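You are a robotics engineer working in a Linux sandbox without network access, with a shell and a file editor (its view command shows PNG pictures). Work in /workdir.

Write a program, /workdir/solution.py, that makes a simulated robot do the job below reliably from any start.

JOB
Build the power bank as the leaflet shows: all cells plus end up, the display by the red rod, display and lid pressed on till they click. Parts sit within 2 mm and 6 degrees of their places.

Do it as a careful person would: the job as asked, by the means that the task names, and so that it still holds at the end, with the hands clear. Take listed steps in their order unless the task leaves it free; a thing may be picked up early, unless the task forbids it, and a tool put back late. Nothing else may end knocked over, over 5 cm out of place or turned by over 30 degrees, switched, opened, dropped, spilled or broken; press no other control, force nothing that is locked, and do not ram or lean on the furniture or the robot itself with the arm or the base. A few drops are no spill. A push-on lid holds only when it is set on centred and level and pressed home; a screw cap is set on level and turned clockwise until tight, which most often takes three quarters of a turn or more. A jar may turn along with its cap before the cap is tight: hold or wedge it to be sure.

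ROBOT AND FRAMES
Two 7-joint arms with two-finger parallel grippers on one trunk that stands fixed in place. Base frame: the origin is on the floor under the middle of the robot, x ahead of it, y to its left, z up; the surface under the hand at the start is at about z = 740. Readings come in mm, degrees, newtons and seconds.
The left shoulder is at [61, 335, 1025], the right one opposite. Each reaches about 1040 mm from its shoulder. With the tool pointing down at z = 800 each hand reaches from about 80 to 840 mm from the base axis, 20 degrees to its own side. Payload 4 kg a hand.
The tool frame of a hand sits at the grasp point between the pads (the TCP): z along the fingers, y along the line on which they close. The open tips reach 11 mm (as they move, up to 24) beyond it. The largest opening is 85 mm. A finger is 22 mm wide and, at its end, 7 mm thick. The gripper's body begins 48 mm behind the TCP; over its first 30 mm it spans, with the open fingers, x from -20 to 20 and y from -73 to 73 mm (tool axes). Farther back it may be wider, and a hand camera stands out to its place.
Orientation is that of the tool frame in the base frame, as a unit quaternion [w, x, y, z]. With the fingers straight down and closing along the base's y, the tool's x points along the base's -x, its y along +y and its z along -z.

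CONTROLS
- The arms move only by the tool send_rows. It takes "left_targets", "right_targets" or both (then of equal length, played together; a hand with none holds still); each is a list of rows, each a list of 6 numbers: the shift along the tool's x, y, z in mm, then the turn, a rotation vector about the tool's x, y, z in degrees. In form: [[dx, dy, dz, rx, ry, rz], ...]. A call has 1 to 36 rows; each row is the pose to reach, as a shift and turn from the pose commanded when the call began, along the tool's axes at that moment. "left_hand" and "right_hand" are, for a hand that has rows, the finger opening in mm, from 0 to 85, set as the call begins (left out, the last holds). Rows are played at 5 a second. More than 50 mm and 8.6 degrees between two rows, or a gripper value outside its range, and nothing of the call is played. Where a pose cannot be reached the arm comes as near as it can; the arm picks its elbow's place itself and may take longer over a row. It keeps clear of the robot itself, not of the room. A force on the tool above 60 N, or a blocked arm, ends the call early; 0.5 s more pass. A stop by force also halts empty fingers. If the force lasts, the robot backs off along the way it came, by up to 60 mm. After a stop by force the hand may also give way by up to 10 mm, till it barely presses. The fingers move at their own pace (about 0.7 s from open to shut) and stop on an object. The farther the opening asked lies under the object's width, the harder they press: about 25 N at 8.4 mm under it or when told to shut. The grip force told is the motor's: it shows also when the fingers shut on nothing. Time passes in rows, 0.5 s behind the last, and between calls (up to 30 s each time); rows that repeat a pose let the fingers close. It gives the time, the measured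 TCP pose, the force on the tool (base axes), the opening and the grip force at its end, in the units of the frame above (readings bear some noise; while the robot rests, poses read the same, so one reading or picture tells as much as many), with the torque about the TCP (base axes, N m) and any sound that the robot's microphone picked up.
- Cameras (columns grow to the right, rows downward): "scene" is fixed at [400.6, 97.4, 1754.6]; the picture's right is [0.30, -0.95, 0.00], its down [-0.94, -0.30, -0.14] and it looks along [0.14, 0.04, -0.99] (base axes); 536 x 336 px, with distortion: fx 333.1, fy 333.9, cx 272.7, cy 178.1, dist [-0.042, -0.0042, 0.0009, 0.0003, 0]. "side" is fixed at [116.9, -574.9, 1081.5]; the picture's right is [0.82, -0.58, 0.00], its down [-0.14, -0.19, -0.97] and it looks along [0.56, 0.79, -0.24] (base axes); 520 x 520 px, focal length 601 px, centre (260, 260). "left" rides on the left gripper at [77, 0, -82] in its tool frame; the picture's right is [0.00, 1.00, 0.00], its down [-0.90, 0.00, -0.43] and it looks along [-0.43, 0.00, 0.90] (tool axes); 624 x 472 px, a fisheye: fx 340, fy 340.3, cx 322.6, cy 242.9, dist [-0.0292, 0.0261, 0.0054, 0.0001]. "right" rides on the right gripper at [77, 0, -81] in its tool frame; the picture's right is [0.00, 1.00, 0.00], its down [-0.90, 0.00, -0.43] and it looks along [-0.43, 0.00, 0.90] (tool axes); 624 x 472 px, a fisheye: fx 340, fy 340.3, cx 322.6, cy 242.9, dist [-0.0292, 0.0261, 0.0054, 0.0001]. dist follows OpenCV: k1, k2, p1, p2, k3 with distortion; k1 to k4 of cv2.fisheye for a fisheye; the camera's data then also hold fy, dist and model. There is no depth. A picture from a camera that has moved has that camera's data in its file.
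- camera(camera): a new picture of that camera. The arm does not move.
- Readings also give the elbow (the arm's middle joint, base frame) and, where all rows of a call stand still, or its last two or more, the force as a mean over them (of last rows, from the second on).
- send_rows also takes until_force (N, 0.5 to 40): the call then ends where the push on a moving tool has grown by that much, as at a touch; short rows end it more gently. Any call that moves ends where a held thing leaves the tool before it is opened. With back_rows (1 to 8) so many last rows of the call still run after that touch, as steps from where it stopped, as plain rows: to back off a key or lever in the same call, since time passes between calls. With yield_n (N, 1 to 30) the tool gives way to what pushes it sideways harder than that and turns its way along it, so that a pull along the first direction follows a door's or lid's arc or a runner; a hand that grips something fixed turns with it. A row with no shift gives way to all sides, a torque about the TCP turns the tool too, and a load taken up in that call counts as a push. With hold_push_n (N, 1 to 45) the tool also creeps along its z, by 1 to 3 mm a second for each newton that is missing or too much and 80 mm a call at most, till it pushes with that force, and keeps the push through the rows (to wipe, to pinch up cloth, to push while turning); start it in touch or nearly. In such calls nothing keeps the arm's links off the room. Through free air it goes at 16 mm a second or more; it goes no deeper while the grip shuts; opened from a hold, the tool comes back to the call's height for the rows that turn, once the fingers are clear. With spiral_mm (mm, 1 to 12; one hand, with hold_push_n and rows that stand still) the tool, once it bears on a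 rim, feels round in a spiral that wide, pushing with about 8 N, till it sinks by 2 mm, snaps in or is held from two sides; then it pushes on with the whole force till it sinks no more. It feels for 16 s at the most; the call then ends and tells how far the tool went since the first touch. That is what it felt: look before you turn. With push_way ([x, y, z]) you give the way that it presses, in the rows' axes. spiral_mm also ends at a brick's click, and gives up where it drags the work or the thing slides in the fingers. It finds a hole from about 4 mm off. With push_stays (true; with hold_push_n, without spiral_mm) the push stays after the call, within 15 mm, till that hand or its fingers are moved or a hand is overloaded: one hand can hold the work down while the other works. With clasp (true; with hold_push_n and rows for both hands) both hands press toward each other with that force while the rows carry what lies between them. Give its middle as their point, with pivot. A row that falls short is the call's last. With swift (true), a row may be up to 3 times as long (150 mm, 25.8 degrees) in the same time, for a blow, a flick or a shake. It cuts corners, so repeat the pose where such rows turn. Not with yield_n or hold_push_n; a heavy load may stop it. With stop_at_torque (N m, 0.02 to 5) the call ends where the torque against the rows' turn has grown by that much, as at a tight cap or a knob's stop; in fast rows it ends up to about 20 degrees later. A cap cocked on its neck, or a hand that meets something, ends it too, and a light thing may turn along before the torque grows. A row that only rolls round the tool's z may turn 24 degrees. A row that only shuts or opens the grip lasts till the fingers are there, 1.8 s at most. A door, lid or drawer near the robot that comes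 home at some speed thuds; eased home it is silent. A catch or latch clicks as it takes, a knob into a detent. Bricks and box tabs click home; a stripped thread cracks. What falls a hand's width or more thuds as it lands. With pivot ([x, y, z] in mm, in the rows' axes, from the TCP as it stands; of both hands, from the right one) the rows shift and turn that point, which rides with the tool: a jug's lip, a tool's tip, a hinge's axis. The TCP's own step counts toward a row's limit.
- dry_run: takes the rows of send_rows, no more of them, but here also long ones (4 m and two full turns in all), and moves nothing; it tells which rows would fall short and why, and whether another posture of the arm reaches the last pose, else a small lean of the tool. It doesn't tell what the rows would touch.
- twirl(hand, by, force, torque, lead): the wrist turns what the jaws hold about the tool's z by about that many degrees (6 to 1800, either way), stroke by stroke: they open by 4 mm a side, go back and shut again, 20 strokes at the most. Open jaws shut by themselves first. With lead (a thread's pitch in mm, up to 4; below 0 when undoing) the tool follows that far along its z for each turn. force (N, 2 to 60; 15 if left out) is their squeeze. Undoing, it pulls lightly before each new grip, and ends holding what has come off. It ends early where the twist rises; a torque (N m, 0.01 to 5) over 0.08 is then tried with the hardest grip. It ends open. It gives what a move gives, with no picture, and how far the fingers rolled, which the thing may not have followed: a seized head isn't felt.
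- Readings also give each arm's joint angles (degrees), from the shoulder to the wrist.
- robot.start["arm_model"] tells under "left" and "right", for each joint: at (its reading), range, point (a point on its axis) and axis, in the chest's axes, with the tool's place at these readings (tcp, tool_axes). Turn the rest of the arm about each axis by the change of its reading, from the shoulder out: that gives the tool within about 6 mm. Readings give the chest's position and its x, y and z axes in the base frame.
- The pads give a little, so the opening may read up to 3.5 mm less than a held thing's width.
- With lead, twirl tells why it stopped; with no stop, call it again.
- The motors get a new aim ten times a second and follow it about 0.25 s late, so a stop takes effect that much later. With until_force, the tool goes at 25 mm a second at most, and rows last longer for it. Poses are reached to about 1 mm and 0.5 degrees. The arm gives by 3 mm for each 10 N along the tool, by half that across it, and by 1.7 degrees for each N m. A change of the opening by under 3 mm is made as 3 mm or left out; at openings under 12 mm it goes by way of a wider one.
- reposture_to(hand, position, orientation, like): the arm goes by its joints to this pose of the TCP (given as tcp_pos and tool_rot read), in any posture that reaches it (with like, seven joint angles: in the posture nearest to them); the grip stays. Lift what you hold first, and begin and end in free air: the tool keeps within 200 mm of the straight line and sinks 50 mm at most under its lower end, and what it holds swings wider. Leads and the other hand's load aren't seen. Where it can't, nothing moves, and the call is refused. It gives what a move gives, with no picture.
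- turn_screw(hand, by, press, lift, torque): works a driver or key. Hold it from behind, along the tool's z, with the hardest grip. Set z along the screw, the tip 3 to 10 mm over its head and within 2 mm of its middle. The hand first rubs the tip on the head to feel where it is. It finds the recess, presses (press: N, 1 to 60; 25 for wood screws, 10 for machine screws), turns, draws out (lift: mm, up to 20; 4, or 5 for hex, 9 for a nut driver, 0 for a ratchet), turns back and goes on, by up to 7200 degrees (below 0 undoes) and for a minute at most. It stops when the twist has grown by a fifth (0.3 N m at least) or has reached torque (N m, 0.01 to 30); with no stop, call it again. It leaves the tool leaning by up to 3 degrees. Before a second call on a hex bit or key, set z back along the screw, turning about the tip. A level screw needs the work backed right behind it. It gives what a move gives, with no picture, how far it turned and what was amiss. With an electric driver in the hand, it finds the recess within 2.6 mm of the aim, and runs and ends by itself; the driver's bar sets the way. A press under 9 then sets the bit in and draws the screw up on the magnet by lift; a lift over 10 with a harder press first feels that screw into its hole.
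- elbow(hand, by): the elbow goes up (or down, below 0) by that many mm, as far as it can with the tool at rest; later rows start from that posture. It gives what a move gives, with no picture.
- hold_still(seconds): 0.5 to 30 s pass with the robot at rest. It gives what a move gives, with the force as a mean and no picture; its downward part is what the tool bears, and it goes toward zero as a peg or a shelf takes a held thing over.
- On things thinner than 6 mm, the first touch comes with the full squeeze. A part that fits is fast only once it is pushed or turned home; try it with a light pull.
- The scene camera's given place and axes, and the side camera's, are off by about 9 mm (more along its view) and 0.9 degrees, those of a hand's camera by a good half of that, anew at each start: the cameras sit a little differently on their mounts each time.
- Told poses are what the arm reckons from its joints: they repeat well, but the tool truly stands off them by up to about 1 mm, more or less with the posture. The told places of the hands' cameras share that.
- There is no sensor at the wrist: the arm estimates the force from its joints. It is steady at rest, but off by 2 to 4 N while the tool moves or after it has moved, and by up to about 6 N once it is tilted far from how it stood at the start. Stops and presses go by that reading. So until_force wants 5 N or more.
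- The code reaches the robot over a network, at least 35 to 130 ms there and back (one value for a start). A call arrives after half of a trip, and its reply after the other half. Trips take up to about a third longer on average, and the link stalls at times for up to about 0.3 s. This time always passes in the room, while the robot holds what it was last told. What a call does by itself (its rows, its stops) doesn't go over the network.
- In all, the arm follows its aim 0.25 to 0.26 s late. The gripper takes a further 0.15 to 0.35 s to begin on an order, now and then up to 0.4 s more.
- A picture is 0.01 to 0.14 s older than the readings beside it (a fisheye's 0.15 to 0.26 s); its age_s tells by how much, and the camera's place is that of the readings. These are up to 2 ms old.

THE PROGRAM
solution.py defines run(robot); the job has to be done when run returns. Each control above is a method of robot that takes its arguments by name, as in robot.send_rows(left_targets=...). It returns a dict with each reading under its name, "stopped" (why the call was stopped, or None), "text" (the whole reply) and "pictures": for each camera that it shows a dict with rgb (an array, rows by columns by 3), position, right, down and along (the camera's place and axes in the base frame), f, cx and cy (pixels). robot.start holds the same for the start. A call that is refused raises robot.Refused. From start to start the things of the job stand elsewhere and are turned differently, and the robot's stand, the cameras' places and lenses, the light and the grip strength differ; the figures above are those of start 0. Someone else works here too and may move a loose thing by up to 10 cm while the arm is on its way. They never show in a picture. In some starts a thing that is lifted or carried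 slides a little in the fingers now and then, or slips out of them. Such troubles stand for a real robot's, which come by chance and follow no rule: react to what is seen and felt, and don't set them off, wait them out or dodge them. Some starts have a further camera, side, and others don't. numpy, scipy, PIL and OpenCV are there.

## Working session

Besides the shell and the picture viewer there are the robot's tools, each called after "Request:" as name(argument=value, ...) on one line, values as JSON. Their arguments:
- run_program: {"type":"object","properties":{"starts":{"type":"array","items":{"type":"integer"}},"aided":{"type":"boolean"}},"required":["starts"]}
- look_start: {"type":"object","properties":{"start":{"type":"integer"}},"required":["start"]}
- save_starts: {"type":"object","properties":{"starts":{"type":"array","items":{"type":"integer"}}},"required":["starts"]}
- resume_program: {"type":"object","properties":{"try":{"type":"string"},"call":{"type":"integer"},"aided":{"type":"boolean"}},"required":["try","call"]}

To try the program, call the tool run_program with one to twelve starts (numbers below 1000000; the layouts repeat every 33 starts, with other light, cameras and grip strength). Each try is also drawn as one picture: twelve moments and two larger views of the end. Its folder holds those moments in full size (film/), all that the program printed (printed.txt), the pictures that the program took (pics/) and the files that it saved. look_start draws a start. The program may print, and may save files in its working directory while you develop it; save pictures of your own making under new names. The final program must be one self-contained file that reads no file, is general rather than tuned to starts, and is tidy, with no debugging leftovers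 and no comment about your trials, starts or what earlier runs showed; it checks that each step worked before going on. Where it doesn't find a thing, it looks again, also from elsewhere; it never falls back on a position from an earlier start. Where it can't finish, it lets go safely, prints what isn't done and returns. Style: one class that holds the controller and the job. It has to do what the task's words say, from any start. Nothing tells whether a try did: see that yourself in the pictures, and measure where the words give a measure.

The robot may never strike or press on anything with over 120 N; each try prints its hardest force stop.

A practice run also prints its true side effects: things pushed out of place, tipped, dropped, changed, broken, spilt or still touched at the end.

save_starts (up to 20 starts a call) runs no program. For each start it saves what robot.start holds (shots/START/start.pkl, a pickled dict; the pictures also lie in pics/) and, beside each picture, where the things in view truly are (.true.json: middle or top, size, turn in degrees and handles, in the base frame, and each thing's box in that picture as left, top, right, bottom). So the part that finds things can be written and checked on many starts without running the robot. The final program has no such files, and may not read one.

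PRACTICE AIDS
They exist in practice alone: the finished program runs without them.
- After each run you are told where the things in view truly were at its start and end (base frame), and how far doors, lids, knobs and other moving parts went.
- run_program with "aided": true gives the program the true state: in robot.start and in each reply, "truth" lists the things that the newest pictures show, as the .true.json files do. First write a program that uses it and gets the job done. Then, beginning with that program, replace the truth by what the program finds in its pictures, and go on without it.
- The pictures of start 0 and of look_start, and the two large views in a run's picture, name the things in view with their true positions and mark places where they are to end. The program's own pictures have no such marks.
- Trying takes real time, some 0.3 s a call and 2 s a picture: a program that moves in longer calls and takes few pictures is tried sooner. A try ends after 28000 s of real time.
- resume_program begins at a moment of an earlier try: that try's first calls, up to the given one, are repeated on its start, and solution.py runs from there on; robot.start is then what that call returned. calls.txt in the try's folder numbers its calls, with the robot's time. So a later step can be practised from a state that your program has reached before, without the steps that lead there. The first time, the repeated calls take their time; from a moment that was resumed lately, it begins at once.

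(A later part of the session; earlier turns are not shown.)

```bash
cd /workdir; cat src/p5_exec.py
```

```text
    # ------------------------------------------------------------ handling

    def blockers(self, but=None):
        """What may hide things from the camera: the cell rings and the parts, wherever they are."""
        parts = [(part.pose, part.kind) for part in without(self.loose + self.built, but)]
        if self.load:
            parts.append((self.tool @ self.load.pose, self.load.kind))
        return [(shift(), RING_BOXES)] + [(pose, box_of(kind.body) + [[-0.3], [0.3]]) for pose, kind in parts]

    def review(self, part):
        """Fits a loose part anew, from where the hand is or else from other sides; tells whether it is still there.

        Where it is gone, the pictures are searched for it.
        """
        self.loose, views = without(self.loose, part), []
        for twist in (None, 110, 250):
            views.append(self.view_from(part.spot[:3, 3], twist) if twist else self.look())
            found = examine(views[-1:], part.kind, part.rest, part.spot, self.surroundings(self.loose),
                            self.blockers(), part.views)
            if found.shows:
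                vars(part).update(vars(found))
                self.loose.append(part)
                return True
            self.take_stock(views, part.spot[:2, 3], (180, 180))
            if not self.missing(part.kind):
                break
        self.vacant.append(part)
        return False

    def refit_load(self, view, along, down, pitch, slides=(0,), blockers=()):
        """Finds how the load sits in the fingers, in which it may have shifted by about so much;
        tells whether it shows there."""
        load = self.load
        pivot = apply(inv(load.pose), (0, 0, tip_length(load.hold.width) - 3))
        spread = (along, 0.3, down, 0.5 + abs(load.hold.roll) / 2, pitch, 0.5)
        fits = {slide: fit([view], load.kind.model, shift(z=-slide) @ view.tool @ load.pose, spread,
                           blockers=blockers, pivot=pivot) for slide in slides}
        found = fits[max(slides, key=lambda slide: fits[slide].score - slide / 300)]
        if found.score > 0.3:
            load.pose = inv(view.tool) @ found.pose
        return found.score > 0.3

    def check_load(self, view):
        body = self.load.kind.body
        slides = np.arange(0, min(body.high + 5, 29), 2.5)
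        return self.refit_load(view, 0.3 if body.half[0] < 20 else 1, 1.5, 1.5, slides)

    def approach(self, plan):
        """Brings the fingers to just above a part; returns False instead if it lies otherwise than the plan had it."""
        part, hold = plan.part, plan.hold
        self.use(plan.hand)
        planned = part.pose @ hold.twin @ hold.lead
        self.travel(self.raised(planned @ shift(z=-80 * (lean(planned) > 35))), grip=85)
        if not self.review(part):
            return False
        lead = part.pose @ hold.twin @ hold.lead
        if np.abs(to_row(inv(planned) @ lead)).max() > 8 or not self.taking(
                part, self.hand, hold, self.obstacles(without(self.loose, part)), 0.3):
            return False
        self.tried.append(part.pose @ hold.twin @ hold.approach)
        self.travel(self.raised(lead), grip=hold.opening)
        if self.feel(self.raised(lead, top_of(part) + 10), 9):
            raise RuntimeError(f"the fingers met something above the {part.kind.name}")
        return True

    def go_beside(self, part, goal):
        if self.feel(goal, 9) and norm(self.tool[:3, 3] - goal[:3, 3]) > 2.5:
            raise RuntimeError(f"the fingers met something beside the {part.kind.name}")

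    def shove(self, plan):
        """Pushes a part along the bench."""
        tool = plan.part.pose @ plan.hold.approach
        self.loose = without(self.loose, plan.part)
        self.go_beside(plan.part, tool)
        self.feel(shift(*plan.push) @ tool, 8, 4)
        self.move(shift(*-5 * plan.push / norm(plan.push)) @ self.tool)
        self.move(self.raised(self.arm.aim))
        place = plan.moved.spot[:3, 3]
        self.take_stock([self.view_from(place, twist) for twist in (110, 250)], place[:2], (180, 180))

    def take(self, plan):
        """Picks up the part under the fingers; returns False without it if it does not show there."""
        part, hold, name = plan.part, plan.hold, plan.part.kind.name
        lead, tool = (part.pose @ hold.twin @ pose for pose in (hold.lead, hold.approach))
        view, blockers = self.look(), self.blockers(part)
        near = fit([view], part.kind.model, part.pose, (1, 1, 0.5, 0.5, 0.5, 0.7), blockers=blockers)
        if (near.score < 0.3 or norm(near.pose[:3, 3] - part.pose[:3, 3]) > 2.5
                or looks_reversed([view], part.kind, near.pose, blockers)):
            self.review(part)
            return False
        self.loose = without(self.loose, part)
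        for goal in (lead, tool) if hold.swings else (tool,):
            self.go_beside(part, goal)
        self.move(grip=max(hold.width - 2, 0))
        self.move(grip=0)
        if not -3 < self.opening - hold.width < (15 if hold.swings else 2):
            raise RuntimeError(f"the fingers missed the {name}")
        dx, _, dz = (inv(self.tool) @ tool)[:3, 3]
        self.load = SimpleNamespace(kind=part.kind, hold=hold, pose=shift(dx, 0, dz) @ inv(hold.tool))
        if not (hold.swings or self.refit_load(self.look(), 0.7, 0.5, 0.5, blockers=blockers)):
            self.let_go()
            return False
        self.move(shift(z=70 if hold.swings else 15) @ self.arm.aim, step=4 if hold.swings else 8)
        return True

    def way_over(self, things, *corners):
        """Poses by way of level corners, raised no more than the things ask, with room for the load to sag."""
        load, heights = self.load, []
        riders = (shift(), hand_boxes(load.hold.width)), (load.pose, np.array(list(map(box_of, load.kind.solids))))
        path = [corners[0], *[pose for ends in zip(corners, corners[1:]) for pose in self.between(*ends, 20)]]
        for pose in path:
            pose = self.raised(pose, 0)
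            while pose[2, 3] < 200 and any(clearance(pose @ rider, boxes, things) < 9 for rider, boxes in riders):
                pose = shift(z=6) @ pose
            heights.append(pose[2, 3] + SAG)
        return [shift(z=height - pose[2, 3]) @ pose for pose, height in zip(path, maximum_filter1d(heights, 3))]

    def carry(self, goal):
        """Takes the load slowly to a pose, by the way that keeps it lowest and farthest from the bench's edge."""
        goal, things = self.carrying(goal), self.obstacles(self.loose)
        level = min(self.arm.aim[2, 3], goal[2, 3]) - SAG
        start, end = (shift(z=level - pose[2, 3]) @ pose for pose in (self.arm.aim, goal))
        line, (dx, dy, _) = self.between(start, end, 20), (end - start)[:3, 3]
        middle = frame((start + end)[:3, 3] / 2, np.degrees(np.arctan2(dy, dx)))
        vias = [shift(*apply(middle, (0, side, 0)) - turned[:3, 3]) @ turned
                for turned in (line[len(line) // 2], start, end) for side in (0, 60, -60, 130, -130)]

        def risk(way):
            _, y, z = np.array([(row @ self.load.pose)[:3, 3] for row in self.route([*way, goal], 13)]).T
            return np.sum((z - TABLE) ** 2 + np.minimum(y + 60, 0) ** 2)

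        for way in sorted((self.way_over(things, start, via, end) for via in vias), key=risk):
            if all(self.reaches(self.hand, pose, REACH + 5) for pose in self.route(way, 24)):
                return self.move(*way, goal, step=13)
        self.travel(goal)

    def carrying(self, pose):
        """The tool pose that brings the load to a pose."""
        return pose @ inv(self.load.pose)

    def let_go(self):
        """Opens the fingers a little and draws them up."""
        self.load = None
        self.move(grip=min(85, self.opening + 10))
        self.move(shift(z=25) @ self.arm.aim, step=13)
        self.move(self.raised(shift(z=25) @ self.arm.aim))

    def set_down(self, goal, moved):
        """Lets go of the load at a goal on the mat, where it comes to rest as the moved part."""
        self.carry(shift(z=30) @ goal)
        self.check_load(self.look())
        self.move(self.carrying(shift(z=30) @ goal))
        self.feel(self.carrying(shift(z=10) @ goal), 9)
        self.feel(self.carrying(shift(z=-1) @ goal), 6, 2)
        self.let_go()
        self.loose.append(moved)

    def stack_in(self, view, base=None):
        """Where a view shows the stack, going by the jig or by one of the parts built in."""
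        jig = fit([view], JIG, shift(), (1, 1, 0.5, 0.1, 0.1, 0.4), (4, 3, 2, 2), self.blockers()).pose
        for step in self.built:
            if step.kind is base:
                found = fit([view], base.model, jig @ step.pose, (0.7, 0.7, 0.5, 0.3, 0.3, 0.4), (4, 3, 2, 2),
                            self.blockers(step))
                return found.pose @ inv(step.pose) if found.score > 0.3 else jig
        return jig

    def lower(self, step, goal, side, nudges):
        """Lines the load up with its seat, seen from one side, and lowers it; tells whether it went home."""
        entry = step.entry - step.pose[2, 3]
        lift = max(step.entry + 9 + 0.15 * step.kind.body.high, 93) - step.pose[2, 3]
        self.carry(shift(0, side * step.aside, lift) @ goal)
        view, held = self.look(), self.load.pose
        if not self.check_load(view):
            return False
        if step.kind is BUTTON and norm((self.load.pose - held)[:3, 3]) > 1.5:
            # On so small a part, a slide down cannot be told from a shift to the side.
            raise RuntimeError("the button has shifted in the fingers")
        seat = self.stack_in(view, step.on) @ goal
        seat = frame(seat[:3, 3], heading(seat))

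        def height():
            return (self.tool @ self.load.pose)[2, 3] - seat[2, 3] - step.drop

        def sinks(force, depth, *nudge):
            if nudge:
                self.move(self.carrying(shift(*nudge, step.drop + height() + 3) @ seat), step=3)
            self.feel(self.carrying(shift(*nudge, z=step.drop - depth) @ seat), force, 1.5)
            if height() > 2:
                self.check_load(self.look())
            return height() <= 2

        self.move(self.carrying(shift(z=lift) @ seat), step=13)
        if lift < entry + 15 or not self.feel(self.carrying(shift(z=entry + 7) @ seat), 9):
            if sinks(6, 1.5) or sinks(8, 4) or any(sinks(8, 3, *nudge) for nudge in nudges):
                return True
        self.feel(self.raised(self.arm.aim), 15)
        return False

    def seen_seated(self, step):
        """Whether a picture from where the hand is shows the step's part in its seat."""
        self.move(grip=85)
        view = self.look()
        seat = self.stack_in(view) @ step.pose
        fits = {rise: fit([view], step.kind.model, shift(z=rise) @ seat, (0.6, 0.6, 1, 0.4, 0.3, 1),
                          blockers=self.blockers(step)) for rise in (0, 3, 6, 9)}
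        found = fits[max(fits, key=lambda rise: fits[rise].score - rise / 40)]
        off = to_row(inv(seat) @ found.pose)
        return found.score > 0.35 and norm(off[:2]) < 2 and abs(off[2]) < 2 and norm(off[3:]) < 3

    def button_seated(self, step, twist):
        """Whether a picture from above, at that twist, shows the button's outline and colour on its switch."""
        view = self.view_from(step.pose[:3, 3], twist, distance=80)
        seat = self.stack_in(view) @ step.pose
        found = fit([view], BUTTON.model, seat, (0.6, 0.6, 1, 0.4, 0.3, 1), blockers=self.blockers(step))
        return (found.score > 0.35 and norm((found.pose - seat)[:2, 3]) < 2
                and off_colour([view], BUTTON, found.pose) < BUTTON.mottle)

    def press(self, nudge):
        """Pushes down without letting up, until just past a click or as hard as the stack bears.

        The push slants toward the shoulder as far as the arm gives the other way, and by the nudge.
        """
        slant = 0.14 * (nudge - frame(yaw=self.bearing(self.hand, self.tool[:3, 3]))[:2, 0])
        for _ in range(12):
            clicked = self.clicked
            self.feel(shift(*slant, -2) @ self.arm.aim, 15, 1)
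            if clicked or self.reading[self.hand + "_wrist_force"][2] > 24:
                break

    def felt_seated(self, step, nudge=(0, 0)):
        """Feels with the shut finger tips whether the step's part is home; one that must click is pressed on."""
        top = step.pose @ step.touch
        tool = min((pointing(top[:3, 3], heading(top) + turn) @ shift(z=-tip_length(0)) for turn in (0, 180)),
                   key=lambda tool: abs(self.twist(self.hand, tool) - 180))
        self.travel(self.raised(tool), grip=0)
        self.feel(shift(z=5) @ tool, 9)
        touched = self.feel(shift(z=-15) @ tool, 8, 1)
        if touched and step.clicks:
            self.press(np.array(nudge))
        height = self.tool[2, 3] - tool[2, 3]
        self.move(self.raised(shift(z=50) @ self.arm.aim))
        return self.clicked and height < 2 if step.clicks else abs(height) < 1.5

    def fit_in(self, step, goal):
        """Puts the load into its seat and makes sure of it."""
        name, over_seat = step.kind.name, self.carrying(goal)[:2, 3]
        near_side = np.copysign(1, self.tool[1, 3])
        self.clicked = False
        try:
            if not any(self.lower(step, goal, side * near_side, wide * NUDGES)
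                       for side, wide in ((1, 1), (-1, 2), (1, 1.4))):
                raise RuntimeError(f"the {name} does not go into its seat")
        except RuntimeError:
            # A part that slips out right above its seat may well have dropped into it.
            if self.load or norm(self.tool[:2, 3] - over_seat) > 8:
                raise
        if step.clicks:
            self.move(shift(z=1.2) @ self.tool)
        self.let_go()
        if step.clicks:
            home = any(self.felt_seated(step, nudge) for nudge in ((0, 0), *NUDGES))
        elif step.kind is BUTTON:
            home = any(self.button_seated(step, twist) for twist in (180, 110, 250))
        else:
            home = self.seen_seated(step) or self.felt_seated(step)
        if not home:
            raise RuntimeError(f"the {name} does not sit in its place")
        self.built.append(step)

    # ------------------------------------------------------------ the job

    def look_again(self, kind):
        """Takes stock anew: on the mat and, until a part of the kind shows, round it and from other sides."""
        for twist, least in ((180, 0.8), (120, 0.6), (240, 0)):
            views = []
            for spots, *region in (ON_MAT, ROUND_MAT):
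                for hand in sorted(self.arms, key=lambda hand: hand != self.hand):
                    views += self.survey(hand, spots, twist)
                self.confirm(views)
                self.take_stock(views, *region, least)
                if any(part.kind is kind for part in self.loose):
                    return

    def advance(self, step):
        """Makes one move toward a step."""
        if any(map(self.missing, KINDS.values())):
            self.look_again(step.kind)
        plan = self.choose(step)
        if not plan:
            self.vacant += [part for part in self.loose if part.kind is step.kind or part.score < 0.45]
            self.loose = []
            raise RuntimeError(f"there is no way to take the {step.kind.name}")
        if not self.approach(plan):
            return
        if plan.push is not None:
            self.shove(plan)
        elif self.take(plan):
            if plan.moved:
                self.set_down(plan.goal, plan.moved)
            else:
                self.fit_in(step, plan.goal)

    def free_hand(self):
        """Sets down what the hand holds and draws it up."""
        if not self.load:
            return self.let_go()
        kind, hold, things = self.load.kind, self.load.hold, self.obstacles(self.loose)
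        for rest in kind.rests[:2]:
            for spot in self.free_spots(kind, rest, self.loose):
                moved = placed(kind, rest, spot)
                goal = self.placing(kind, self.hand, hold, release_pose(moved, hold), 15, things)
                if goal is not None:
                    return self.set_down(goal, moved)
        raise RuntimeError(f"there is no room for the {kind.name}")

    def attempt(self, action, *arguments):
        """Tries an action; tells whether it went through."""
        try:
            action(*arguments)
        except (RuntimeError, self.robot.Refused) as error:
            print("Setback:", error)
            return False
        return True

    def complete(self, step):
        """Works at a step until it is done or has failed too often; tells whether it is done."""
        setbacks = 0
        for _ in range(14):
            if not self.attempt(self.advance, step):
                setbacks += 1
                if not any(self.attempt(self.free_hand) for _ in range(3)) or setbacks == 4:
                    break
            if self.built and self.built[-1] is step:
                return True
        return False

    def build(self):
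        if any(self.attempt(self.first_look) for _ in range(2)):
            all(self.complete(step) for step in STEPS)
            self.attempt(self.travel, self.arm.park)
        for step in STEPS[len(self.built):]:
            print("Not fitted:", step.kind.name)


def run(robot):
    PowerBankBuilder(robot).build()
```

```bash
cd /workdir; cat src/p3_ctl.py src/p4_job.py src/p2c_hold.py
```

```text
class PowerBankBuilder:
    """The controller and the job. Once the jig is found, all poses count from it."""

    def __init__(self, robot):
        self.robot = robot
        self.reading = robot.start
        self.hand = "right"
        self.arms = {}
        for hand in ("left", "right"):
            shoulder = np.add(robot.start["arm_model"][hand]["point"][1], robot.start["chest position"])
            self.arms[hand] = SimpleNamespace(
                shoulder=shoulder, origin=np.eye(4), mount=MOUNT, aim=self.told(hand), doubt=np.ones(6),
                park=pointing((330, 1.25 * shoulder[1], BENCH + 260), 180), posture=robot.start[hand + "_joint angles"])
        self.loose = []
        self.built = []
        self.vacant = []
        self.tried = []
        self.load = None
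        self.clicked = False

    # ------------------------------------------------------------ the arms

    @property
    def arm(self):
        return self.arms[self.hand]

    @property
    def tool(self):
        return inv(self.arm.origin) @ self.told(self.hand)

    @property
    def opening(self):
        return self.reading[self.hand + "_opening"]

    def told(self, hand):
        w, x, y, z = self.reading[hand + "_tool_rot"]
        pose = shift(*self.reading[hand + "_tcp_pos"])
        pose[:3, :3] = Rotation.from_quat([x, y, z, w]).as_matrix()
        return pose

    def rebase(self, hand, origin):
        """Lets the hand's poses count from a new origin."""
        arm, back = self.arms[hand], inv(origin)
        arm.origin, arm.shoulder = arm.origin @ origin, apply(back, arm.shoulder)
        arm.aim, arm.park = back @ arm.aim, back @ arm.park

    def bearing(self, hand, point):
        dx, dy, _ = point - self.arms[hand].shoulder
        return np.degrees(np.arctan2(dy, dx))

    def twist(self, hand, tool):
        """The tool's heading against the arm's; the wrist cannot turn through zero."""
        return (heading(tool) - self.bearing(hand, apply(tool, (0, 0, -WRIST)))) % 360

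    def reaches(self, hand, tool, reach=REACH):
        """Whether the arm can take the pose, with its elbow up and its wrist well within range."""
        wrist = apply(tool, (0, 0, -WRIST)) - self.arms[hand].shoulder
        span = norm(wrist)
        if not (330 < span < reach and 35 < self.twist(hand, tool) < 325):
            return False
        rise = np.arcsin(wrist[2] / span) - np.arccos(
            (span ** 2 + FOREARM ** 2 - UPPER_ARM ** 2) / (2 * span * FOREARM))
        forearm = np.r_[np.cos(rise) * wrist[:2] / norm(wrist[:2]), np.sin(rise)]
        return 10 < np.degrees(np.arccos(forearm @ tool[:3, 2])) < 104

    def within_reach(self, tool, pivot):
        """The pose, leant about the pivot no more than the arm's length asks."""
        axis = np.cross(tool[:3, 2], pivot - self.arm.shoulder)
        nudge = shift(*pivot) @ from_row(np.r_[0, 0, 0, 0.5 * axis / norm(axis)]) @ shift(*-pivot)
        for _ in range(90):
            if norm(apply(tool, (0, 0, -WRIST)) - self.arm.shoulder) < REACH + 3:
                break
            tool = nudge @ tool
        return tool

    def between(self, start, goal, step):
        """Poses from start to goal, a row apart."""
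        first = heading(start)
        turn = self.twist(self.hand, goal) - self.twist(self.hand, start)
        turn += wrap(heading(goal) - first - turn)
        upright = frame(yaw=-first) @ start
        swing = to_row(frame(yaw=-first - turn) @ goal @ inv(upright)) * (0, 0, 0, 1, 1, 1)
        way = goal[:3, 3] - start[:3, 3]
        count = int(max(1, np.ceil(norm(way) / step), np.ceil(np.hypot(turn, norm(swing)) / 8)))
        poses = []
        for share in np.arange(1, count + 1) / count:
            pose = frame(yaw=first + share * turn) @ from_row(share * swing) @ upright
            pose[:3, 3] = start[:3, 3] + share * way
            poses.append(pose)
        return poses

    def play(self, path, **options):
        """Sends one call of rows; tells whether the arm was stopped on the way."""
        arm = self.arm
        options[self.hand + "_targets"] = [to_row(inv(arm.aim) @ pose).tolist() for pose in path]
        self.reading = self.robot.send_rows(**options)
        self.clicked |= "snap" in str(self.reading.get("heard"))
        stopped = self.reading["stopped"]
        error = to_row(inv(path[-1]) @ self.tool)
        travel = norm(path[-1][:3, 3] - arm.aim[:3, 3])
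        free = not stopped and "until_force" not in options and norm(to_row(inv(arm.aim) @ path[-1])) > 2
        short = free and max(norm(error[:3]) / 6, norm(error[3:]) / 3) > 1
        if stopped or short:
            arm.aim, arm.doubt = self.tool, np.ones(6)
        elif free and travel > 2:
            # Rows count from the pose last commanded, which shows only through noisy readings.
            doubt = arm.doubt + np.repeat([(travel / 300) ** 2, 0.01], 3)
            arm.doubt = doubt / (doubt + 1)
            arm.aim = path[-1] @ from_row(arm.doubt * error)
        else:
            arm.aim = path[-1]
        if self.load and (self.opening < self.load.hold.width - 4 or "left the tool" in str(stopped)):
            name, self.load = self.load.kind.name, None
            raise RuntimeError(f"the {name} slipped out of the fingers")
        if short:
            self.regain_posture()
            raise RuntimeError(f"the {self.hand} arm fell short")
        return bool(stopped)

    def regain_posture(self):
        """Takes the arm by its joints to an upright pose in its usual posture."""
        place = self.tool[:3, 3]
        tool = self.raised(pointing(place, self.bearing(self.hand, place) + 180), CEILING + 60)
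        tool = self.arm.origin @ self.within_reach(tool, tool[:3, 3])
        x, y, z, w = Rotation.from_matrix(tool[:3, :3]).as_quat()
        self.reading = self.robot.reposture_to(
            hand=self.hand, position=tool[:3, 3].tolist(), orientation=[w, x, y, z], like=self.arm.posture)
        self.arm.aim = self.tool

    def route(self, goals, step):
        """Rows from the present aim by way of the goals, all within the arm's reach."""
        path = [self.arm.aim]
        for start, goal in zip([self.arm.aim, *goals], goals):
            for pose in self.between(start, goal, step):
                path += self.between(path[-1], self.within_reach(pose, pose[:3, 3]), 49)
        return path[1:] or path

    def move(self, *goals, step=45, grip=None):
        """Takes the tool through free air by way of the goals."""
        path = self.route(goals, step)
        path.append(path[-1])
        options = {} if grip is None else {self.hand + "_hand": float(grip)}
        for first in range(0, len(path), 24):
            if self.play(path[first:first + 24], **options):
                raise RuntimeError(f"the {self.hand} arm was stopped on its way")

    def feel(self, goal, force, step=45):
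        """Goes toward the goal until the force grows; tells whether it did."""
        step = max(step, norm(goal[:3, 3] - self.arm.aim[:3, 3]) / 34)
        return self.play(self.route([goal], step), until_force=force)

    def raised(self, tool, height=CEILING):
        """The pose, raised until the hand and its load are above a height."""
        openings = self.load.hold.width if self.load else 0, 85
        boxes = [(tool, box) for opening in openings for box in hand_boxes(opening)]
        if self.load:
            boxes.append((tool @ self.load.pose, box_of(self.load.kind.body)))
        lowest = min(corners_of(pose, box)[:, 2].min() for pose, box in boxes)
        return shift(z=max(0, height - lowest)) @ tool

    def travel(self, goal, grip=None):
        """Up, across above everything on the bench, and down to the goal; upright if the wrist needs it."""
        ends = self.raised(self.arm.aim), self.raised(goal)
        corners = ends
        if not all(self.reaches(self.hand, pose, REACH + 5) for pose in self.route(ends, 45)):
            corners = ends[0], *[self.raised(pointing(pose[:3, 3], heading(pose))) for pose in ends], ends[1]
        self.move(*corners, goal, grip=grip)

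    def use(self, hand):
        """Parks the other hand."""
        if hand != self.hand:
            self.travel(self.arm.park)
            self.hand = hand

    # ------------------------------------------------------------ seeing

    def look(self):
        self.reading = self.robot.hold_still(seconds=0.5)
        picture = self.robot.camera(camera=self.hand)["pictures"][self.hand]
        left, _, right = np.linalg.svd(np.array([picture["right"], picture["down"], picture["along"]]).T)
        tool = self.told(self.hand)
        tool[:3, :3] = left @ right @ MOUNT[:3, :3].T
        tool = inv(self.arm.origin) @ tool
        return SimpleNamespace(
            tool=tool, camera=tool @ self.arm.mount, hand_boxes=hand_boxes(self.opening)[1:] + [[-1.2], [1.2]],
            lens=[picture["f"], picture["fy"], picture["cx"], picture["cy"], *picture["dist"]],
            image=cv2.GaussianBlur(picture["rgb"].astype(np.float32), (0, 0), 0.6))

    def view_from(self, spot, twist=180, tilt=0, distance=150):
        """Takes a picture of a spot from above it."""
        spot = np.asarray(spot, float)
        tool = pointing(spot, self.bearing(self.hand, spot) + twist, tilt) @ shift(-35, 0, -distance)
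        self.travel(self.raised(self.within_reach(tool, spot)), grip=85)
        return self.look()

    def jig_in(self, view, near, half):
        """The jig's pose as one view shows it, or None."""
        plan = overhead([view], near, half, 2)
        top = shape(*JIG_FRAME)
        for _, pose in peaks(plan, *scan(plan, top.points[:, :2], top.normals, range(0, 180, 3)), 3, 30):
            found = fit([view], top, pose, (8, 8, 15, 1.5, 1.5, 3), (6, 4, 3, 2, 2))
            found = fit([view], JIG, found.pose, (3, 3, 5, 1.5, 1.5, 1), (4, 3, 2, 2))
            reds = [tint_at([view], apply(found.pose, [(x, 0, z) for z in range(10, 70, 3)]))[0]
                    for x in (ROD, -ROD)]
            if found.score > 0.6 and abs(reds[0] - reds[1]) > 0.06:
                return found.pose @ frame(yaw=0 if reds[0] > reds[1] else 180)
        return None

    def find_jig(self):
        """Looks over the bench until the jig shows, and counts from there."""
        for hand in self.arms:
            self.rebase(hand, shift(z=BENCH - TABLE))
        for hand, x, y in (("left", 600, 150), ("left", 600, 330), ("left", 450, 200),
                           ("right", 600, 0), ("right", 600, -300), ("right", 450, -200)):
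            self.use(hand)
            jig = self.jig_in(self.view_from((x, y, 0), distance=220), (x, y, 0), (200, 280))
            if jig is not None:
                for name in self.arms:
                    self.rebase(name, frame((*jig[:2, 3], 0), heading(jig)))
                return
        raise RuntimeError("the jig was not found")

    def calibrate(self, views):
        """Finds how the camera sits on its mount from the jig and the fingers in the views."""
        sightings = [(view, self.jig_in(view, (0, 0, 0), (115, 55))) for view in views]
        sightings = [(view.tool, inv(view.camera) @ jig) for view, jig in sightings if jig is not None]
        if len(sightings) < 4:
            raise RuntimeError(f"the {self.hand} camera saw too little of the jig")
        tip = tip_length(self.opening)
        pads = shape(*[slab(side * (self.opening / 2 + 3.5), 3.5, 11, 0.2, -37.5, 0, "tbs") for side in (-1, 1)])
        pads_pose, pads_seen = frame((0, 0, tip), 90), []

        def misfit(unknown):
            mount, back = MOUNT @ from_row(unknown[:6]), inv(frame(unknown[6:9], unknown[9]))
            return np.concatenate(
                [unknown / (6, 6, 6, 0.6, 0.6, 0.6, 50, 50, 1, 5)]
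                + [to_row(back @ tool @ mount @ jig) / (0.5, 0.5, 0.7, 0.8, 0.4, 0.1) for tool, jig in sightings]
                + [(apply(mount, tips) - pads_pose[:3, 3]) / 0.1 for tips in pads_seen])

        unknown = least_squares(misfit, np.zeros(10), loss="soft_l1").x
        unknown = least_squares(misfit, unknown, loss="cauchy", f_scale=2).x
        mount = MOUNT @ from_row(unknown[:6])
        bare = [SimpleNamespace(**{**vars(view), "camera": mount, "hand_boxes": []}) for view in views]
        found = fit(bare, pads, pads_pose, (3, 3, 3, 0.01, 0.01, 0.01), (8, 5, 3, 2, 2))
        if found.score > 0.35:
            pads_seen.append(apply(inv(mount), found.pose[:3, 3]))
            unknown = least_squares(misfit, unknown, loss="soft_l1", f_scale=2).x
            unknown = least_squares(misfit, unknown, loss="cauchy", f_scale=2).x
        self.arm.mount, jig = MOUNT @ from_row(unknown[:6]), frame(unknown[6:9], unknown[9])
        self.rebase(self.hand, jig)
        for view in views:
            view.tool = inv(jig) @ view.tool
            view.camera = view.tool @ self.arm.mount

    def survey(self, hand, spots, twist=180):
        """Pictures of the hand's half of a region."""
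        self.use(hand)
        side = 1 if hand == "right" else -1
        return [self.view_from((side * x, y, 0), twist, distance=205) for x, y in spots]

    def first_look(self):
        """Calibrates both cameras and finds the parts."""
        self.find_jig()
        views, (spots, *region) = [], ON_MAT
        for hand in self.arms:
            self.use(hand)
            own = [self.view_from((0, 0, 0), twist, tilt)
                   for twist, tilt in ((180, -15), (100, -15), (100, 15), (260, 15), (260, -15))]
            views += self.survey(hand, spots)
            self.calibrate(own + views[-len(spots):])
        self.take_stock(views, *region)

    def missing(self, kind):
        """How many parts of a kind are neither built in nor known to lie on the bench."""
        return sum(step.kind is kind for step in STEPS[len(self.built):]) - sum(
            part.kind is kind for part in self.loose)

    def accept(self, findings, least):
        """Takes the best findings of missing parts for true, down to a least merit."""
        for part in findings:
            part.merit -= 0.4 * sum(other.kind is part.kind and norm(other.pose[:3, 3] - part.pose[:3, 3]) < 10
                                    for other in self.vacant)
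        for part in sorted(findings, key=lambda part: -part.merit):
            if (part.merit > least and self.missing(part.kind)
                    and not any(overlap(part, bodies(other)) for other in self.loose)):
                self.loose.append(part)

    def take_stock(self, views, centre, half, least=0.8):
        """Searches a region of the views for missing parts: as they usually rest, toppled, and on other things."""
        def sweep(ways, raised=False):
            things = self.surroundings(self.loose)
            self.accept([part for kind, rest in ways if self.missing(kind)
                         for part in search(views, kind, rest, centre, half, things, raised)], least)

        usual = [(kind, kind.rests[0]) for kind in KINDS.values()] + [(BUTTON, BUTTON.rests[1])]
        sweep(usual)
        if self.missing(CELL):
            cells = [part for part in self.loose + self.built if part.kind is CELL]
            self.accept(search_slanted(views, centre, half, self.surroundings(self.loose), cells), least)
        sweep([(SLEEVE, SLEEVE.rests[1])])
        sweep(usual, raised=True)

    def confirm(self, views):
        """Forgets the loose parts that the views do not clearly show where they were."""
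        known, self.loose = self.loose, []
        for part in known:
            near = nearest_views(views, part.spot[:3, 3])
            found = examine(near, part.kind, part.rest, part.spot, self.surroundings(without(known, part)),
                            earlier=part.views)
            if found.shows and found.score > 0.45:
                self.loose.append(found)


    # ------------------------------------------------------------ planning

    def surroundings(self, parts):
        return [body for part in parts + self.built for body in bodies(part)] + FIXTURES

    def obstacles(self, parts):
        return solids(self.surroundings(parts))

    def taking(self, part, hand, hold, things, margin=1):
        """The plan to take a part with a hand in one way, or None if that can't be done."""
        tool, lead = (part.pose @ hold.twin @ pose for pose in (hold.approach, hold.lead))
        if tool[2, 2] > -0.55 or not all(self.reaches(hand, pose) for pose in (tool, shift(z=15) @ lead)):
            return None
        hands = (lead, hand_boxes(hold.opening)), (tool, hand_boxes(hold.width))
        gap = min(clearance(*boxes, things) for boxes in hands)
        if gap < margin or min(clearance(*boxes, GROUND_SOLIDS) for boxes in hands) < margin - 0.7:
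            return None
        cost = hold.cost + max(0, 8 - gap) ** 2 / 6 + (lean(tool) / 20) ** 2 + 0.5 * (hand != self.hand)
        cost += 5 * sum((np.abs(tool - old) < (0.3, 0.3, 0.3, 8)).all() for old in self.tried)
        return SimpleNamespace(part=part, hand=hand, hold=hold, cost=cost, moved=None, push=None)

    def placing(self, kind, hand, hold, pose, lift, things):
        """The pose, or its twin, to which a hand can bring a part that it holds in one way, or None.

        The part must be upright from lift above the pose on.
        """
        for goal in (pose,) if kind.directed else (pose, pose @ frame(yaw=180)):
            tool = goal @ hold.tool
            if tool[2, 2] < -0.45 and all(self.reaches(hand, shift(z=z) @ tool) for z in (0, lift)):
                if min(clearance(tool, hand_boxes(hold.width + 9), packed) for packed in (things, GROUND_SOLIDS)) > 0.2:
                    return goal
        return None

    def plan_direct(self, part, others):
        """The best plan to take a part from among the others straight to its seat, or None."""
        step = next(step for step in STEPS[len(self.built):] if step.kind is part.kind)
        things, best, goals = self.obstacles(others), None, {}
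        release = shift(z=step.drop) @ step.pose
        lift = max(step.entry + 10, 80) - release[2, 3]
        for hold, hand in itertools.product(holds(part.kind.name, True), self.arms):
            if best and hold.cost >= best.cost:
                break
            if (hand, hold.name) not in goals:
                goals[hand, hold.name] = self.placing(part.kind, hand, hold, release, lift, things)
            plan = goals[hand, hold.name] is not None and self.taking(part, hand, hold, things)
            if plan and (best is None or plan.cost < best.cost):
                best, plan.goal = plan, shift(z=-step.drop) @ goals[hand, hold.name]
        return best

    def free_spots(self, kind, rest, others):
        """Spots at which a part can be set down on the mat, the most open ones first."""
        things, box = self.obstacles(others), box_of(kind.body)
        spots = [frame((x, y, MAT), yaw) for y in (100, -72, 65, 135, 30, -30) for x in (0, -90, 90, -180, -260)
                 for yaw in range(0, 360 if kind.directed or not rest.upright else 180, 45)]
        gaps = [min(clearance(spot @ rest.pose, box[None], things), 60) for spot in spots]
        return [spot for gap, spot in sorted(zip(gaps, spots), key=lambda pair: -pair[0] // 15)
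                if gap > 15 and (ground_under(spot, rest.foot + 10)[1] == MAT).all()]

    def plan_detour(self, part, others, behind=None, lying=False):
        """The best plan to stand a part, or else to lay it, where it can be taken anew; or None.

        If another part is behind it, that one must be free to take afterwards.
        """
        kind, things, plans = part.kind, self.obstacles(others), []
        rest, bystanders = kind.rests[lying], without(others, behind)
        ways = wall_holds() if kind is SLEEVE and not part.rest.upright else holds(kind.name, False)
        takings = (self.taking(part, hand, hold, things) for hold, hand in itertools.product(ways, self.arms))
        takings = sorted(itertools.islice(filter(None, takings), 60), key=lambda plan: plan.cost)
        places = [placed(kind, rest, spot) for spot in self.free_spots(kind, rest, others)] if takings else []

        @functools.cache
        def onward_cost(number):
            onward = [(self.plan_detour if lying else self.plan_direct)(places[number], bystanders)]
            if behind and onward[0]:
                onward.append(self.plan_for(behind, bystanders + [places[number]]))
            return sum(plan.cost if plan else np.inf for plan in onward)

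        for plan, (number, moved) in itertools.product(takings, enumerate(places)):
            goal = self.placing(kind, plan.hand, plan.hold, release_pose(moved, plan.hold), 15, things)
            if goal is not None and onward_cost(number) < np.inf:
                cost = plan.cost + onward_cost(number) + 7
                plans.append(SimpleNamespace(**{**vars(plan), "cost": cost, "goal": goal, "moved": moved}))
            if len(plans) == (3 if lying else 12):
                break
        return cheapest(plans)

    def plan_shove(self, part, others):
        """The best plan to push a part with the shut fingers to where it can be taken, or None."""
        things, with_part = self.obstacles(others), self.obstacles(others + [part])
        core = (box_of(part.kind.body) + [[0.7], [-0.7]])[None]
        for length in (30, 60, 90):
            plans = []
            for turn in range(0, 360, 90):
                way = (part.spot @ frame(yaw=turn))[:3, 0] * length
                stages = [shift(*share * way) for share in (0.3, 0.65, 1)]
                if any(clearance(stage @ part.pose, core, packed) < -0.5
                       for stage in stages for packed in (things, GROUND_SOLIDS)):
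                    continue
                moved = placed(part.kind, part.rest, stages[-1] @ part.spot)
                plan = cheapest(
                    self.taking(part, hand, hold, with_part) for hold in shoves(part, turn) for hand in self.arms
                    if all(self.taking(placed(part.kind, part.rest, stage @ part.spot), hand, hold, things)
                           for stage in stages))
                if plan and self.plan_for(moved, others):
                    plan.moved, plan.push = moved, way * (1 + 8 / length)
                    plans.append(plan)
            if plans:
                return cheapest(plans)
        return None

    def plan_for(self, part, others):
        """The best plan for a part that leaves the others where they are, or None."""
        plan = self.plan_direct(part, others)
        if not plan or plan.cost > 8:
            plan = cheapest([plan, self.plan_detour(part, others)])
        if not plan and part.kind.round and not part.rest.upright:
            plan = self.plan_detour(part, others, lying=True)
        return plan

    def choose(self, step):
        """The next thing to do for a step: fit its part, move that part or one that is in the way, or push it free."""
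        parts = [part for part in self.loose if part.kind is step.kind]
        plans = [self.plan_direct(part, without(self.loose, part)) for part in parts]
        if not any(plan and plan.cost < 8 for plan in plans):
            plans = [self.plan_for(part, without(self.loose, part)) for part in parts]
        if not any(plan and plan.cost < 14 for plan in plans):
            for part, other in itertools.product(parts, self.loose):
                if other is not part and norm(other.pose[:2, 3] - part.pose[:2, 3]) < 170:
                    freed = self.plan_for(part, without(without(self.loose, part), other))
                    if freed and all(freed.cost + 7 < plan.cost for plan in plans if plan):
                        plans.append(self.plan_detour(other, without(self.loose, other), part))
        return cheapest(plans) or cheapest(self.plan_shove(part, without(self.loose, part)) for part in parts)



# ---------------------------------------------------------------- ways to hold a part

PAD = np.array(list(itertools.product(np.arange(-11, 11.1, 0.5), [0], np.arange(-30, 0.1, 0.5))))


@functools.cache
def holds(name, final):
    """The ways to hold the kind of part of that name by its outside, best first; if final, only those that can fit it.

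    tool is the tool's pose on the part while it is carried, approach its pose as the fingers shut
    and lead the pose from which it comes; twin turns the part into a pose that looks the same.
    """
    kind, ways = KINDS[name], []
    for number, grip in enumerate(kind.grips):
        rolls = (0,) if final else (0, -4, 4, -8, 8, -14, 14)
        for offset, tilt in itertools.product(grip.offsets, range(-135, 136, 15)):
            if abs(tilt) not in grip.tilts or (final and abs(tilt) > grip.max_tilt):
                continue
            height = grip.tip + 11 * abs(np.sin(np.radians(tilt)))
            pad = apply(pointing((offset, 0, height), 0, tilt), PAD)
            lowest = pad[np.abs(pad[:, 0]) < grip.length + 0.3, 2].min(initial=np.inf)
            fingers = pointing((0, 0, 0), 0, tilt) @ shift(z=-tip_length(grip.width))
            for roll, opening in itertools.product(rolls, (grip.width + 14, grip.width + 8)):
                rise = max(0, grip.span[0] - grip.tip + (opening / 2 + 7) * abs(np.sin(np.radians(roll))))
                cost = ((tilt / 22) ** 2 + max(tilt, 0) / 10 + abs(offset) / 9 + abs(roll) * 1.2 + number
                        + (opening < grip.width + 10))
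                for yaw in range(0, 360, 15 if kind.round else 180) if lowest + rise <= grip.span[1] else ():
                    tips = grip.pose @ frame(yaw=yaw * kind.directed) @ shift(offset, 0, height + rise)
                    approach = tips @ frame(roll=roll) @ fingers
                    ways.append(SimpleNamespace(
                        name=(number, offset, tilt, yaw * kind.directed), cost=cost, width=grip.width,
                        opening=opening, roll=roll, drop=max(0, 0.8 - grip.tip), swings=False,
                        tool=tips @ frame(roll=roll / 2 * (kind.body.high < 30)) @ fingers,
                        approach=approach, lead=approach, twin=frame(yaw=0 if kind.directed else yaw)))
    return sorted(ways, key=lambda way: way.cost)


def wall_holds():
    """The ways to pinch a lying sleeve's upper wall through an open end.

    The hand comes in on a slant, and the sleeve swings into line with the fingers as it is lifted.
    """
    ways = []
    for slant, offset, yaw, end in itertools.product((40, 45, 50), (0, -25, 25), (0, 180), (0, 180)):
        wall, fingers = shift(offset, 13.85, 80), pointing((0, 0, -5), yaw) @ shift(z=-tip_length(8))
        approach = wall @ frame(roll=-slant) @ fingers
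        ways.append(SimpleNamespace(
            name=(slant, offset, yaw), cost=slant / 5 + abs(offset) / 9, width=1.5, opening=22, roll=0, drop=0,
            swings=True, tool=wall @ fingers, approach=approach, lead=shift(z=22) @ approach,
            twin=frame((0, 0, 44), pitch=end) @ shift(z=-44)))
    return ways


def shoves(part, turn):
    """The ways to set the shut fingers behind a part that is to be pushed at a turn to its spot's x."""
    ahead = inv(part.rest.pose) @ frame(yaw=turn)
    for prism, yaw, tilt in itertools.product(part.kind.solids, range(0, 360, 90), (0, -20, 20, -40, 40)):
        corners = corners_of(inv(ahead), box_of(prism))
        top = corners[:, 2].max()
        if top > 5:
            tips = corners[:, 0].min() - 17, corners[:, 1].mean(), np.clip(top - 9, 2.8, 5) + abs(tilt) / 5
            tool = ahead @ pointing(tips, yaw, tilt) @ shift(z=-tip_length(0))
            yield SimpleNamespace(cost=20 + abs(tilt) / 10 + 3 * (yaw % 180 == 0), width=0, opening=0,
                                  approach=tool, lead=tool, twin=shift())


def release_pose(part, hold):
    """The pose in which to let go of a part, so that it comes to rest as it is placed."""
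    return shift(z=hold.drop) @ part.pose if part.rest.upright else part.pose @ hold.twin


def without(parts, part):
    return [other for other in parts if other is not part]


def cheapest(plans):
    return min(filter(None, plans), key=lambda plan: plan.cost, default=None)
```

Request:
resume_program(try="047_start475", call=472)

```text
start 475: the program ran to its end; ended at 923 s after 12 calls; force stops 0; side effects: none; picture: runs/051_start475/film.png
truly, at the start (base frame, mm): green spring board middle [730.0, -135.0, 755.0], turned -90.0 degrees; tall grey cell holder middle [690.0, 295.0, 755.0], turned -90.0 degrees; purple cell middle [491.0, -121.0, 772.0], turned 47.0 degrees; purple cell middle [560.0, -135.0, 778.0], turned -90.0 degrees; purple cell middle [545.0, -223.0, 778.0], turned 161.0 degrees; purple cell middle [601.0, -100.0, 778.0], turned 11.0 degrees; purple cell middle [615.0, -135.0, 778.0], turned -90.0 degrees; purple cell middle [615.0, -190.0, 778.0], turned -90.0 degrees; white cell holder middle [625.0, 236.0, 752.0], turned -115.0 degrees; blue control board middle [811.0, -61.0, 753.0], turned -92.0 degrees; orange button middle [640.0, -230.0, 751.0], turned 7.0 degrees; aluminium sleeve middle [778.0, 370.0, 790.0], turned 51.0 degrees; charge display middle [768.0, -190.0, 750.0], turned -118.0 degrees; black port lid middle [533.0, 387.0, 750.0], turned 47.0 degrees; black end cap middle [620.0, 80.0, 795.0], turned -90.0 degrees; green job board middle [675.0, 80.0, 759.0], turned -90.0 degrees
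truly, at the end (base frame, mm): blue control board middle [621.0, 81.0, 839.0], turned -90.0 degrees; orange button middle [621.0, 69.0, 844.0], turned 157.0 degrees; aluminium sleeve middle [620.0, 81.0, 801.0], turned 90.0 degrees; charge display middle [621.0, 39.0, 842.0], turned -90.0 degrees; black port lid middle [620.0, 80.0, 843.0], turned -90.0 degrees; black end cap middle [620.0, 80.0, 795.0], turned -90.0 degrees; green job board middle [675.0, 80.0, 759.0], turned -90.0 degrees; power bank leaflet middle [959.0, 110.0, 873.0], turned -92.0 degrees
```

```bash
cd /workdir/runs/051_start475; cat printed.txt | tail -30; cut -c1-260 calls.txt | tail -14
```

```text
471 905.6 s send_rows
472 906.8 s send_rows
473 908.2 s send_rows
474 909.4 s send_rows
475 912.3 s send_rows
476 913.5 s send_rows
477 914.7 s send_rows
478 916.0 s send_rows
479 917.2 s send_rows
480 918.4 s send_rows
481 919.6 s send_rows
482 920.9 s send_rows
483 922.0 s send_rows
484 923.3 s send_rows
```

```bash
cd /workdir; cat src/dev_base.py src/dev_log.py | head -120; ls runs/051_start475 | head
```

```text
import pickle, time
np.set_printoptions(precision=2, suppress=True, linewidth=200)
NAMES = {'green spring board': 'spring board', 'tall grey cell holder': 'grey holder', 'purple cell': 'cell', 'white cell holder': 'white holder',
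         'blue control board': 'control board', 'charge display': 'display', 'orange button': 'button', 'aluminium sleeve': 'sleeve', 'black port lid': 'lid', 'black end cap': 'cap'}
LOG = open('log.txt', 'w')
def log(*a): LOG.write(" ".join(map(str, a)) + "\n"); LOG.flush()
import warnings; warnings.filterwarnings("ignore", "Gimbal")
def show(p): return np.r_[p[:3, 3], Rotation.from_matrix(p[:3, :3]).as_euler('ZYX', degrees=True)]
FORCE = False
_fit = fit
def fit(views, model, guess, spread, *a, **k):
    f = _fit(views, model, guess, spread, *a, **k)
    if Dev.verbose and k.get('start') is None:
        name = next((s.kind.name for s in STEPS if s.kind.model is model), 'jig')
        log('    fit', name, 'sc %.2f' % f.score, 'n', sum(len(m.points) for m in f.matches), 'pose', show(f.pose), 'd', to_row(inv(guess) @ f.pose))
    return f
class Dev(PowerBankBuilder):
    n = 0; verbose = False; calls = 0; metas = []
    def look(s):
        v = super().look(); d = {k: x for k, x in vars(v).items() if k != 'image'}
        d.update(hand=s.hand, load=s.load and (s.load.kind.name, s.load.pose), built=len(s.built), opening=s.opening, origin=s.arm.origin, mount=s.arm.mount)
        d['image'] = s.robot.last; pickle.dump(d, open(f'v{s.n:02d}.pkl', 'wb')); v.n = s.n; s.n += 1
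        log('  view', v.n, 't %.0f' % s.reading['clock'])
        if s.robot.truth is not None and Dev.verbose: s.note_truth()
        return v
    def note_truth(s):
        back = inv(s.arm.origin)
        for t in s.robot.truth:
            if t['name'] in NAMES:
                c = apply(back, t['centre']); k = NAMES[t['name']]
                if not any(o[0] == k and norm(np.subtract(o[1], t['centre'])) < 1.5 for o in s.metas):
                    s.metas.append((k, t['centre'])); log('      T', k, c, t['yaw'] + 90, t['tilt'])
    def play(s, path, **o):
        try: return super().play(path, **o)
        finally:
            r = s.reading; h = s.hand; e = to_row(inv(path[-1]) @ s.tool)
            if r['stopped'] or 'until_force' in o or r.get('heard') or len(path) < 3 or norm(e[:3]) > 1.2:
                log('  mv', h[0], 'call', s.robot.n, 't %.0f' % r['clock'], show(s.tool)[:4], 'e', e[:3], o.get('until_force', ''), 'STOP' if r['stopped'] else '', r['stopped'] if r['stopped'] and 'until_force' not in o else '', 'F', r[h + '_wrist_force'], 'o', r[h + '_opening'], r.get('heard') or '', 'load', s.load and show(s.tool @ s.load.pose))
    def take_stock(s, *a, **k):
        Dev.verbose = False; t = time.process_time(); super().take_stock(*a, **k); Dev.verbose = True
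        log('STOCK %.0fs' % (time.process_time() - t))
        for p in s.loose if len(a[0]) > 1 else s.loose[-1:]: log('   ', p.kind.name, p.rest.upright, show(p.pose), 'sc %.2f st %.2f m %.2f' % (getattr(p, 'score', 0), getattr(p, 'stain', 0), getattr(p, 'merit', 0)))
    def calibrate(s, views):
        super().calibrate(views); log('CAL', s.hand, show(s.arm.origin), to_row(inv(MOUNT) @ s.arm.mount))
        for v in views:
            d = pickle.load(open(f'v{v.n:02d}.pkl', 'rb')); d.update(tool=v.tool, camera=v.camera, origin=s.arm.origin, mount=s.arm.mount); pickle.dump(d, open(f'v{v.n:02d}.pkl', 'wb'))
    def choose(s, step):
        t = time.process_time(); p = super().choose(step)
        log('PLAN', len(s.built), step.kind.name, 'call', s.robot.n, p and (('SHOVE', p.part.kind.name, p.hand, p.push, show(p.part.pose @ p.hold.approach)) if p.push is not None else (p.part.kind.name, p.hand, p.hold.name, p.hold.roll, 'cost %.1f' % p.cost, ('detour', show(p.goal)) if p.moved else 'direct')), '%.0fs' % (time.process_time() - t)); return p
    def refit_load(s, *a, **k):
        old = s.load.pose; ok = super().refit_load(*a, **k); log('  HAND', s.load.kind.name, to_row(inv(old) @ s.load.pose), '' if ok else 'UNSEEN'); return ok
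    def review(s, p):
        ok = super().review(p); log('  REVIEW', p.kind.name, ok, show(p.pose), 'sc %.2f st %.2f' % (getattr(p, 'score', 0), getattr(p, 'stain', 0))); return ok
    def travel(s, goal, **k):
        if s.load: log('  HIGH', s.load.kind.name)
        super().travel(goal, **k)
    def regain_posture(s):
        log('SHORT', s.reading['text'][:600]); super().regain_posture()
    def lower(s, *a):
        ok = super().lower(*a); log('  LOWER', a[0].kind.name, a[2:3], ok); return ok
    def seen_seated(s, step):
        ok = super().seen_seated(step); log('  SEATED', step.kind.name, ok); return ok and not (FORCE and step.touch is not None)
    def button_seated(s, step, *a):
        ok = super().button_seated(step, *a); log('  SEATED', step.kind.name, ok); return ok
    def felt_seated(s, step, *a):
        ok = super().felt_seated(step, *a); log('  FELT', step.kind.name, ok); return ok or (FORCE and not step.clicks)
class Tap:
    def __init__(s, robot): s.r = robot; s.n = 0; s.start = robot.start; s.Refused = robot.Refused; s.truth = None
    def __getattr__(s, name):
        def call(**k):
            s.n += 1; out = getattr(s.r, name)(**k)
            if name == 'camera': s.last = out['pictures'][k['camera']]['rgb']; s.truth = out.get('truth')
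            elif name != 'send_rows' and out.get('heard'): log('  HEARD', name, out['heard'])
            return out
        return call
_print = print
def print(*a): log('PRINT', *a)
def run(robot):
    try: Dev(Tap(robot)).build()
    except Exception:
        import traceback; log(traceback.format_exc()); _print(traceback.format_exc().splitlines()[-1][:150])
calls.txt
film
film.png
log.txt
printed.txt
solution.py
```

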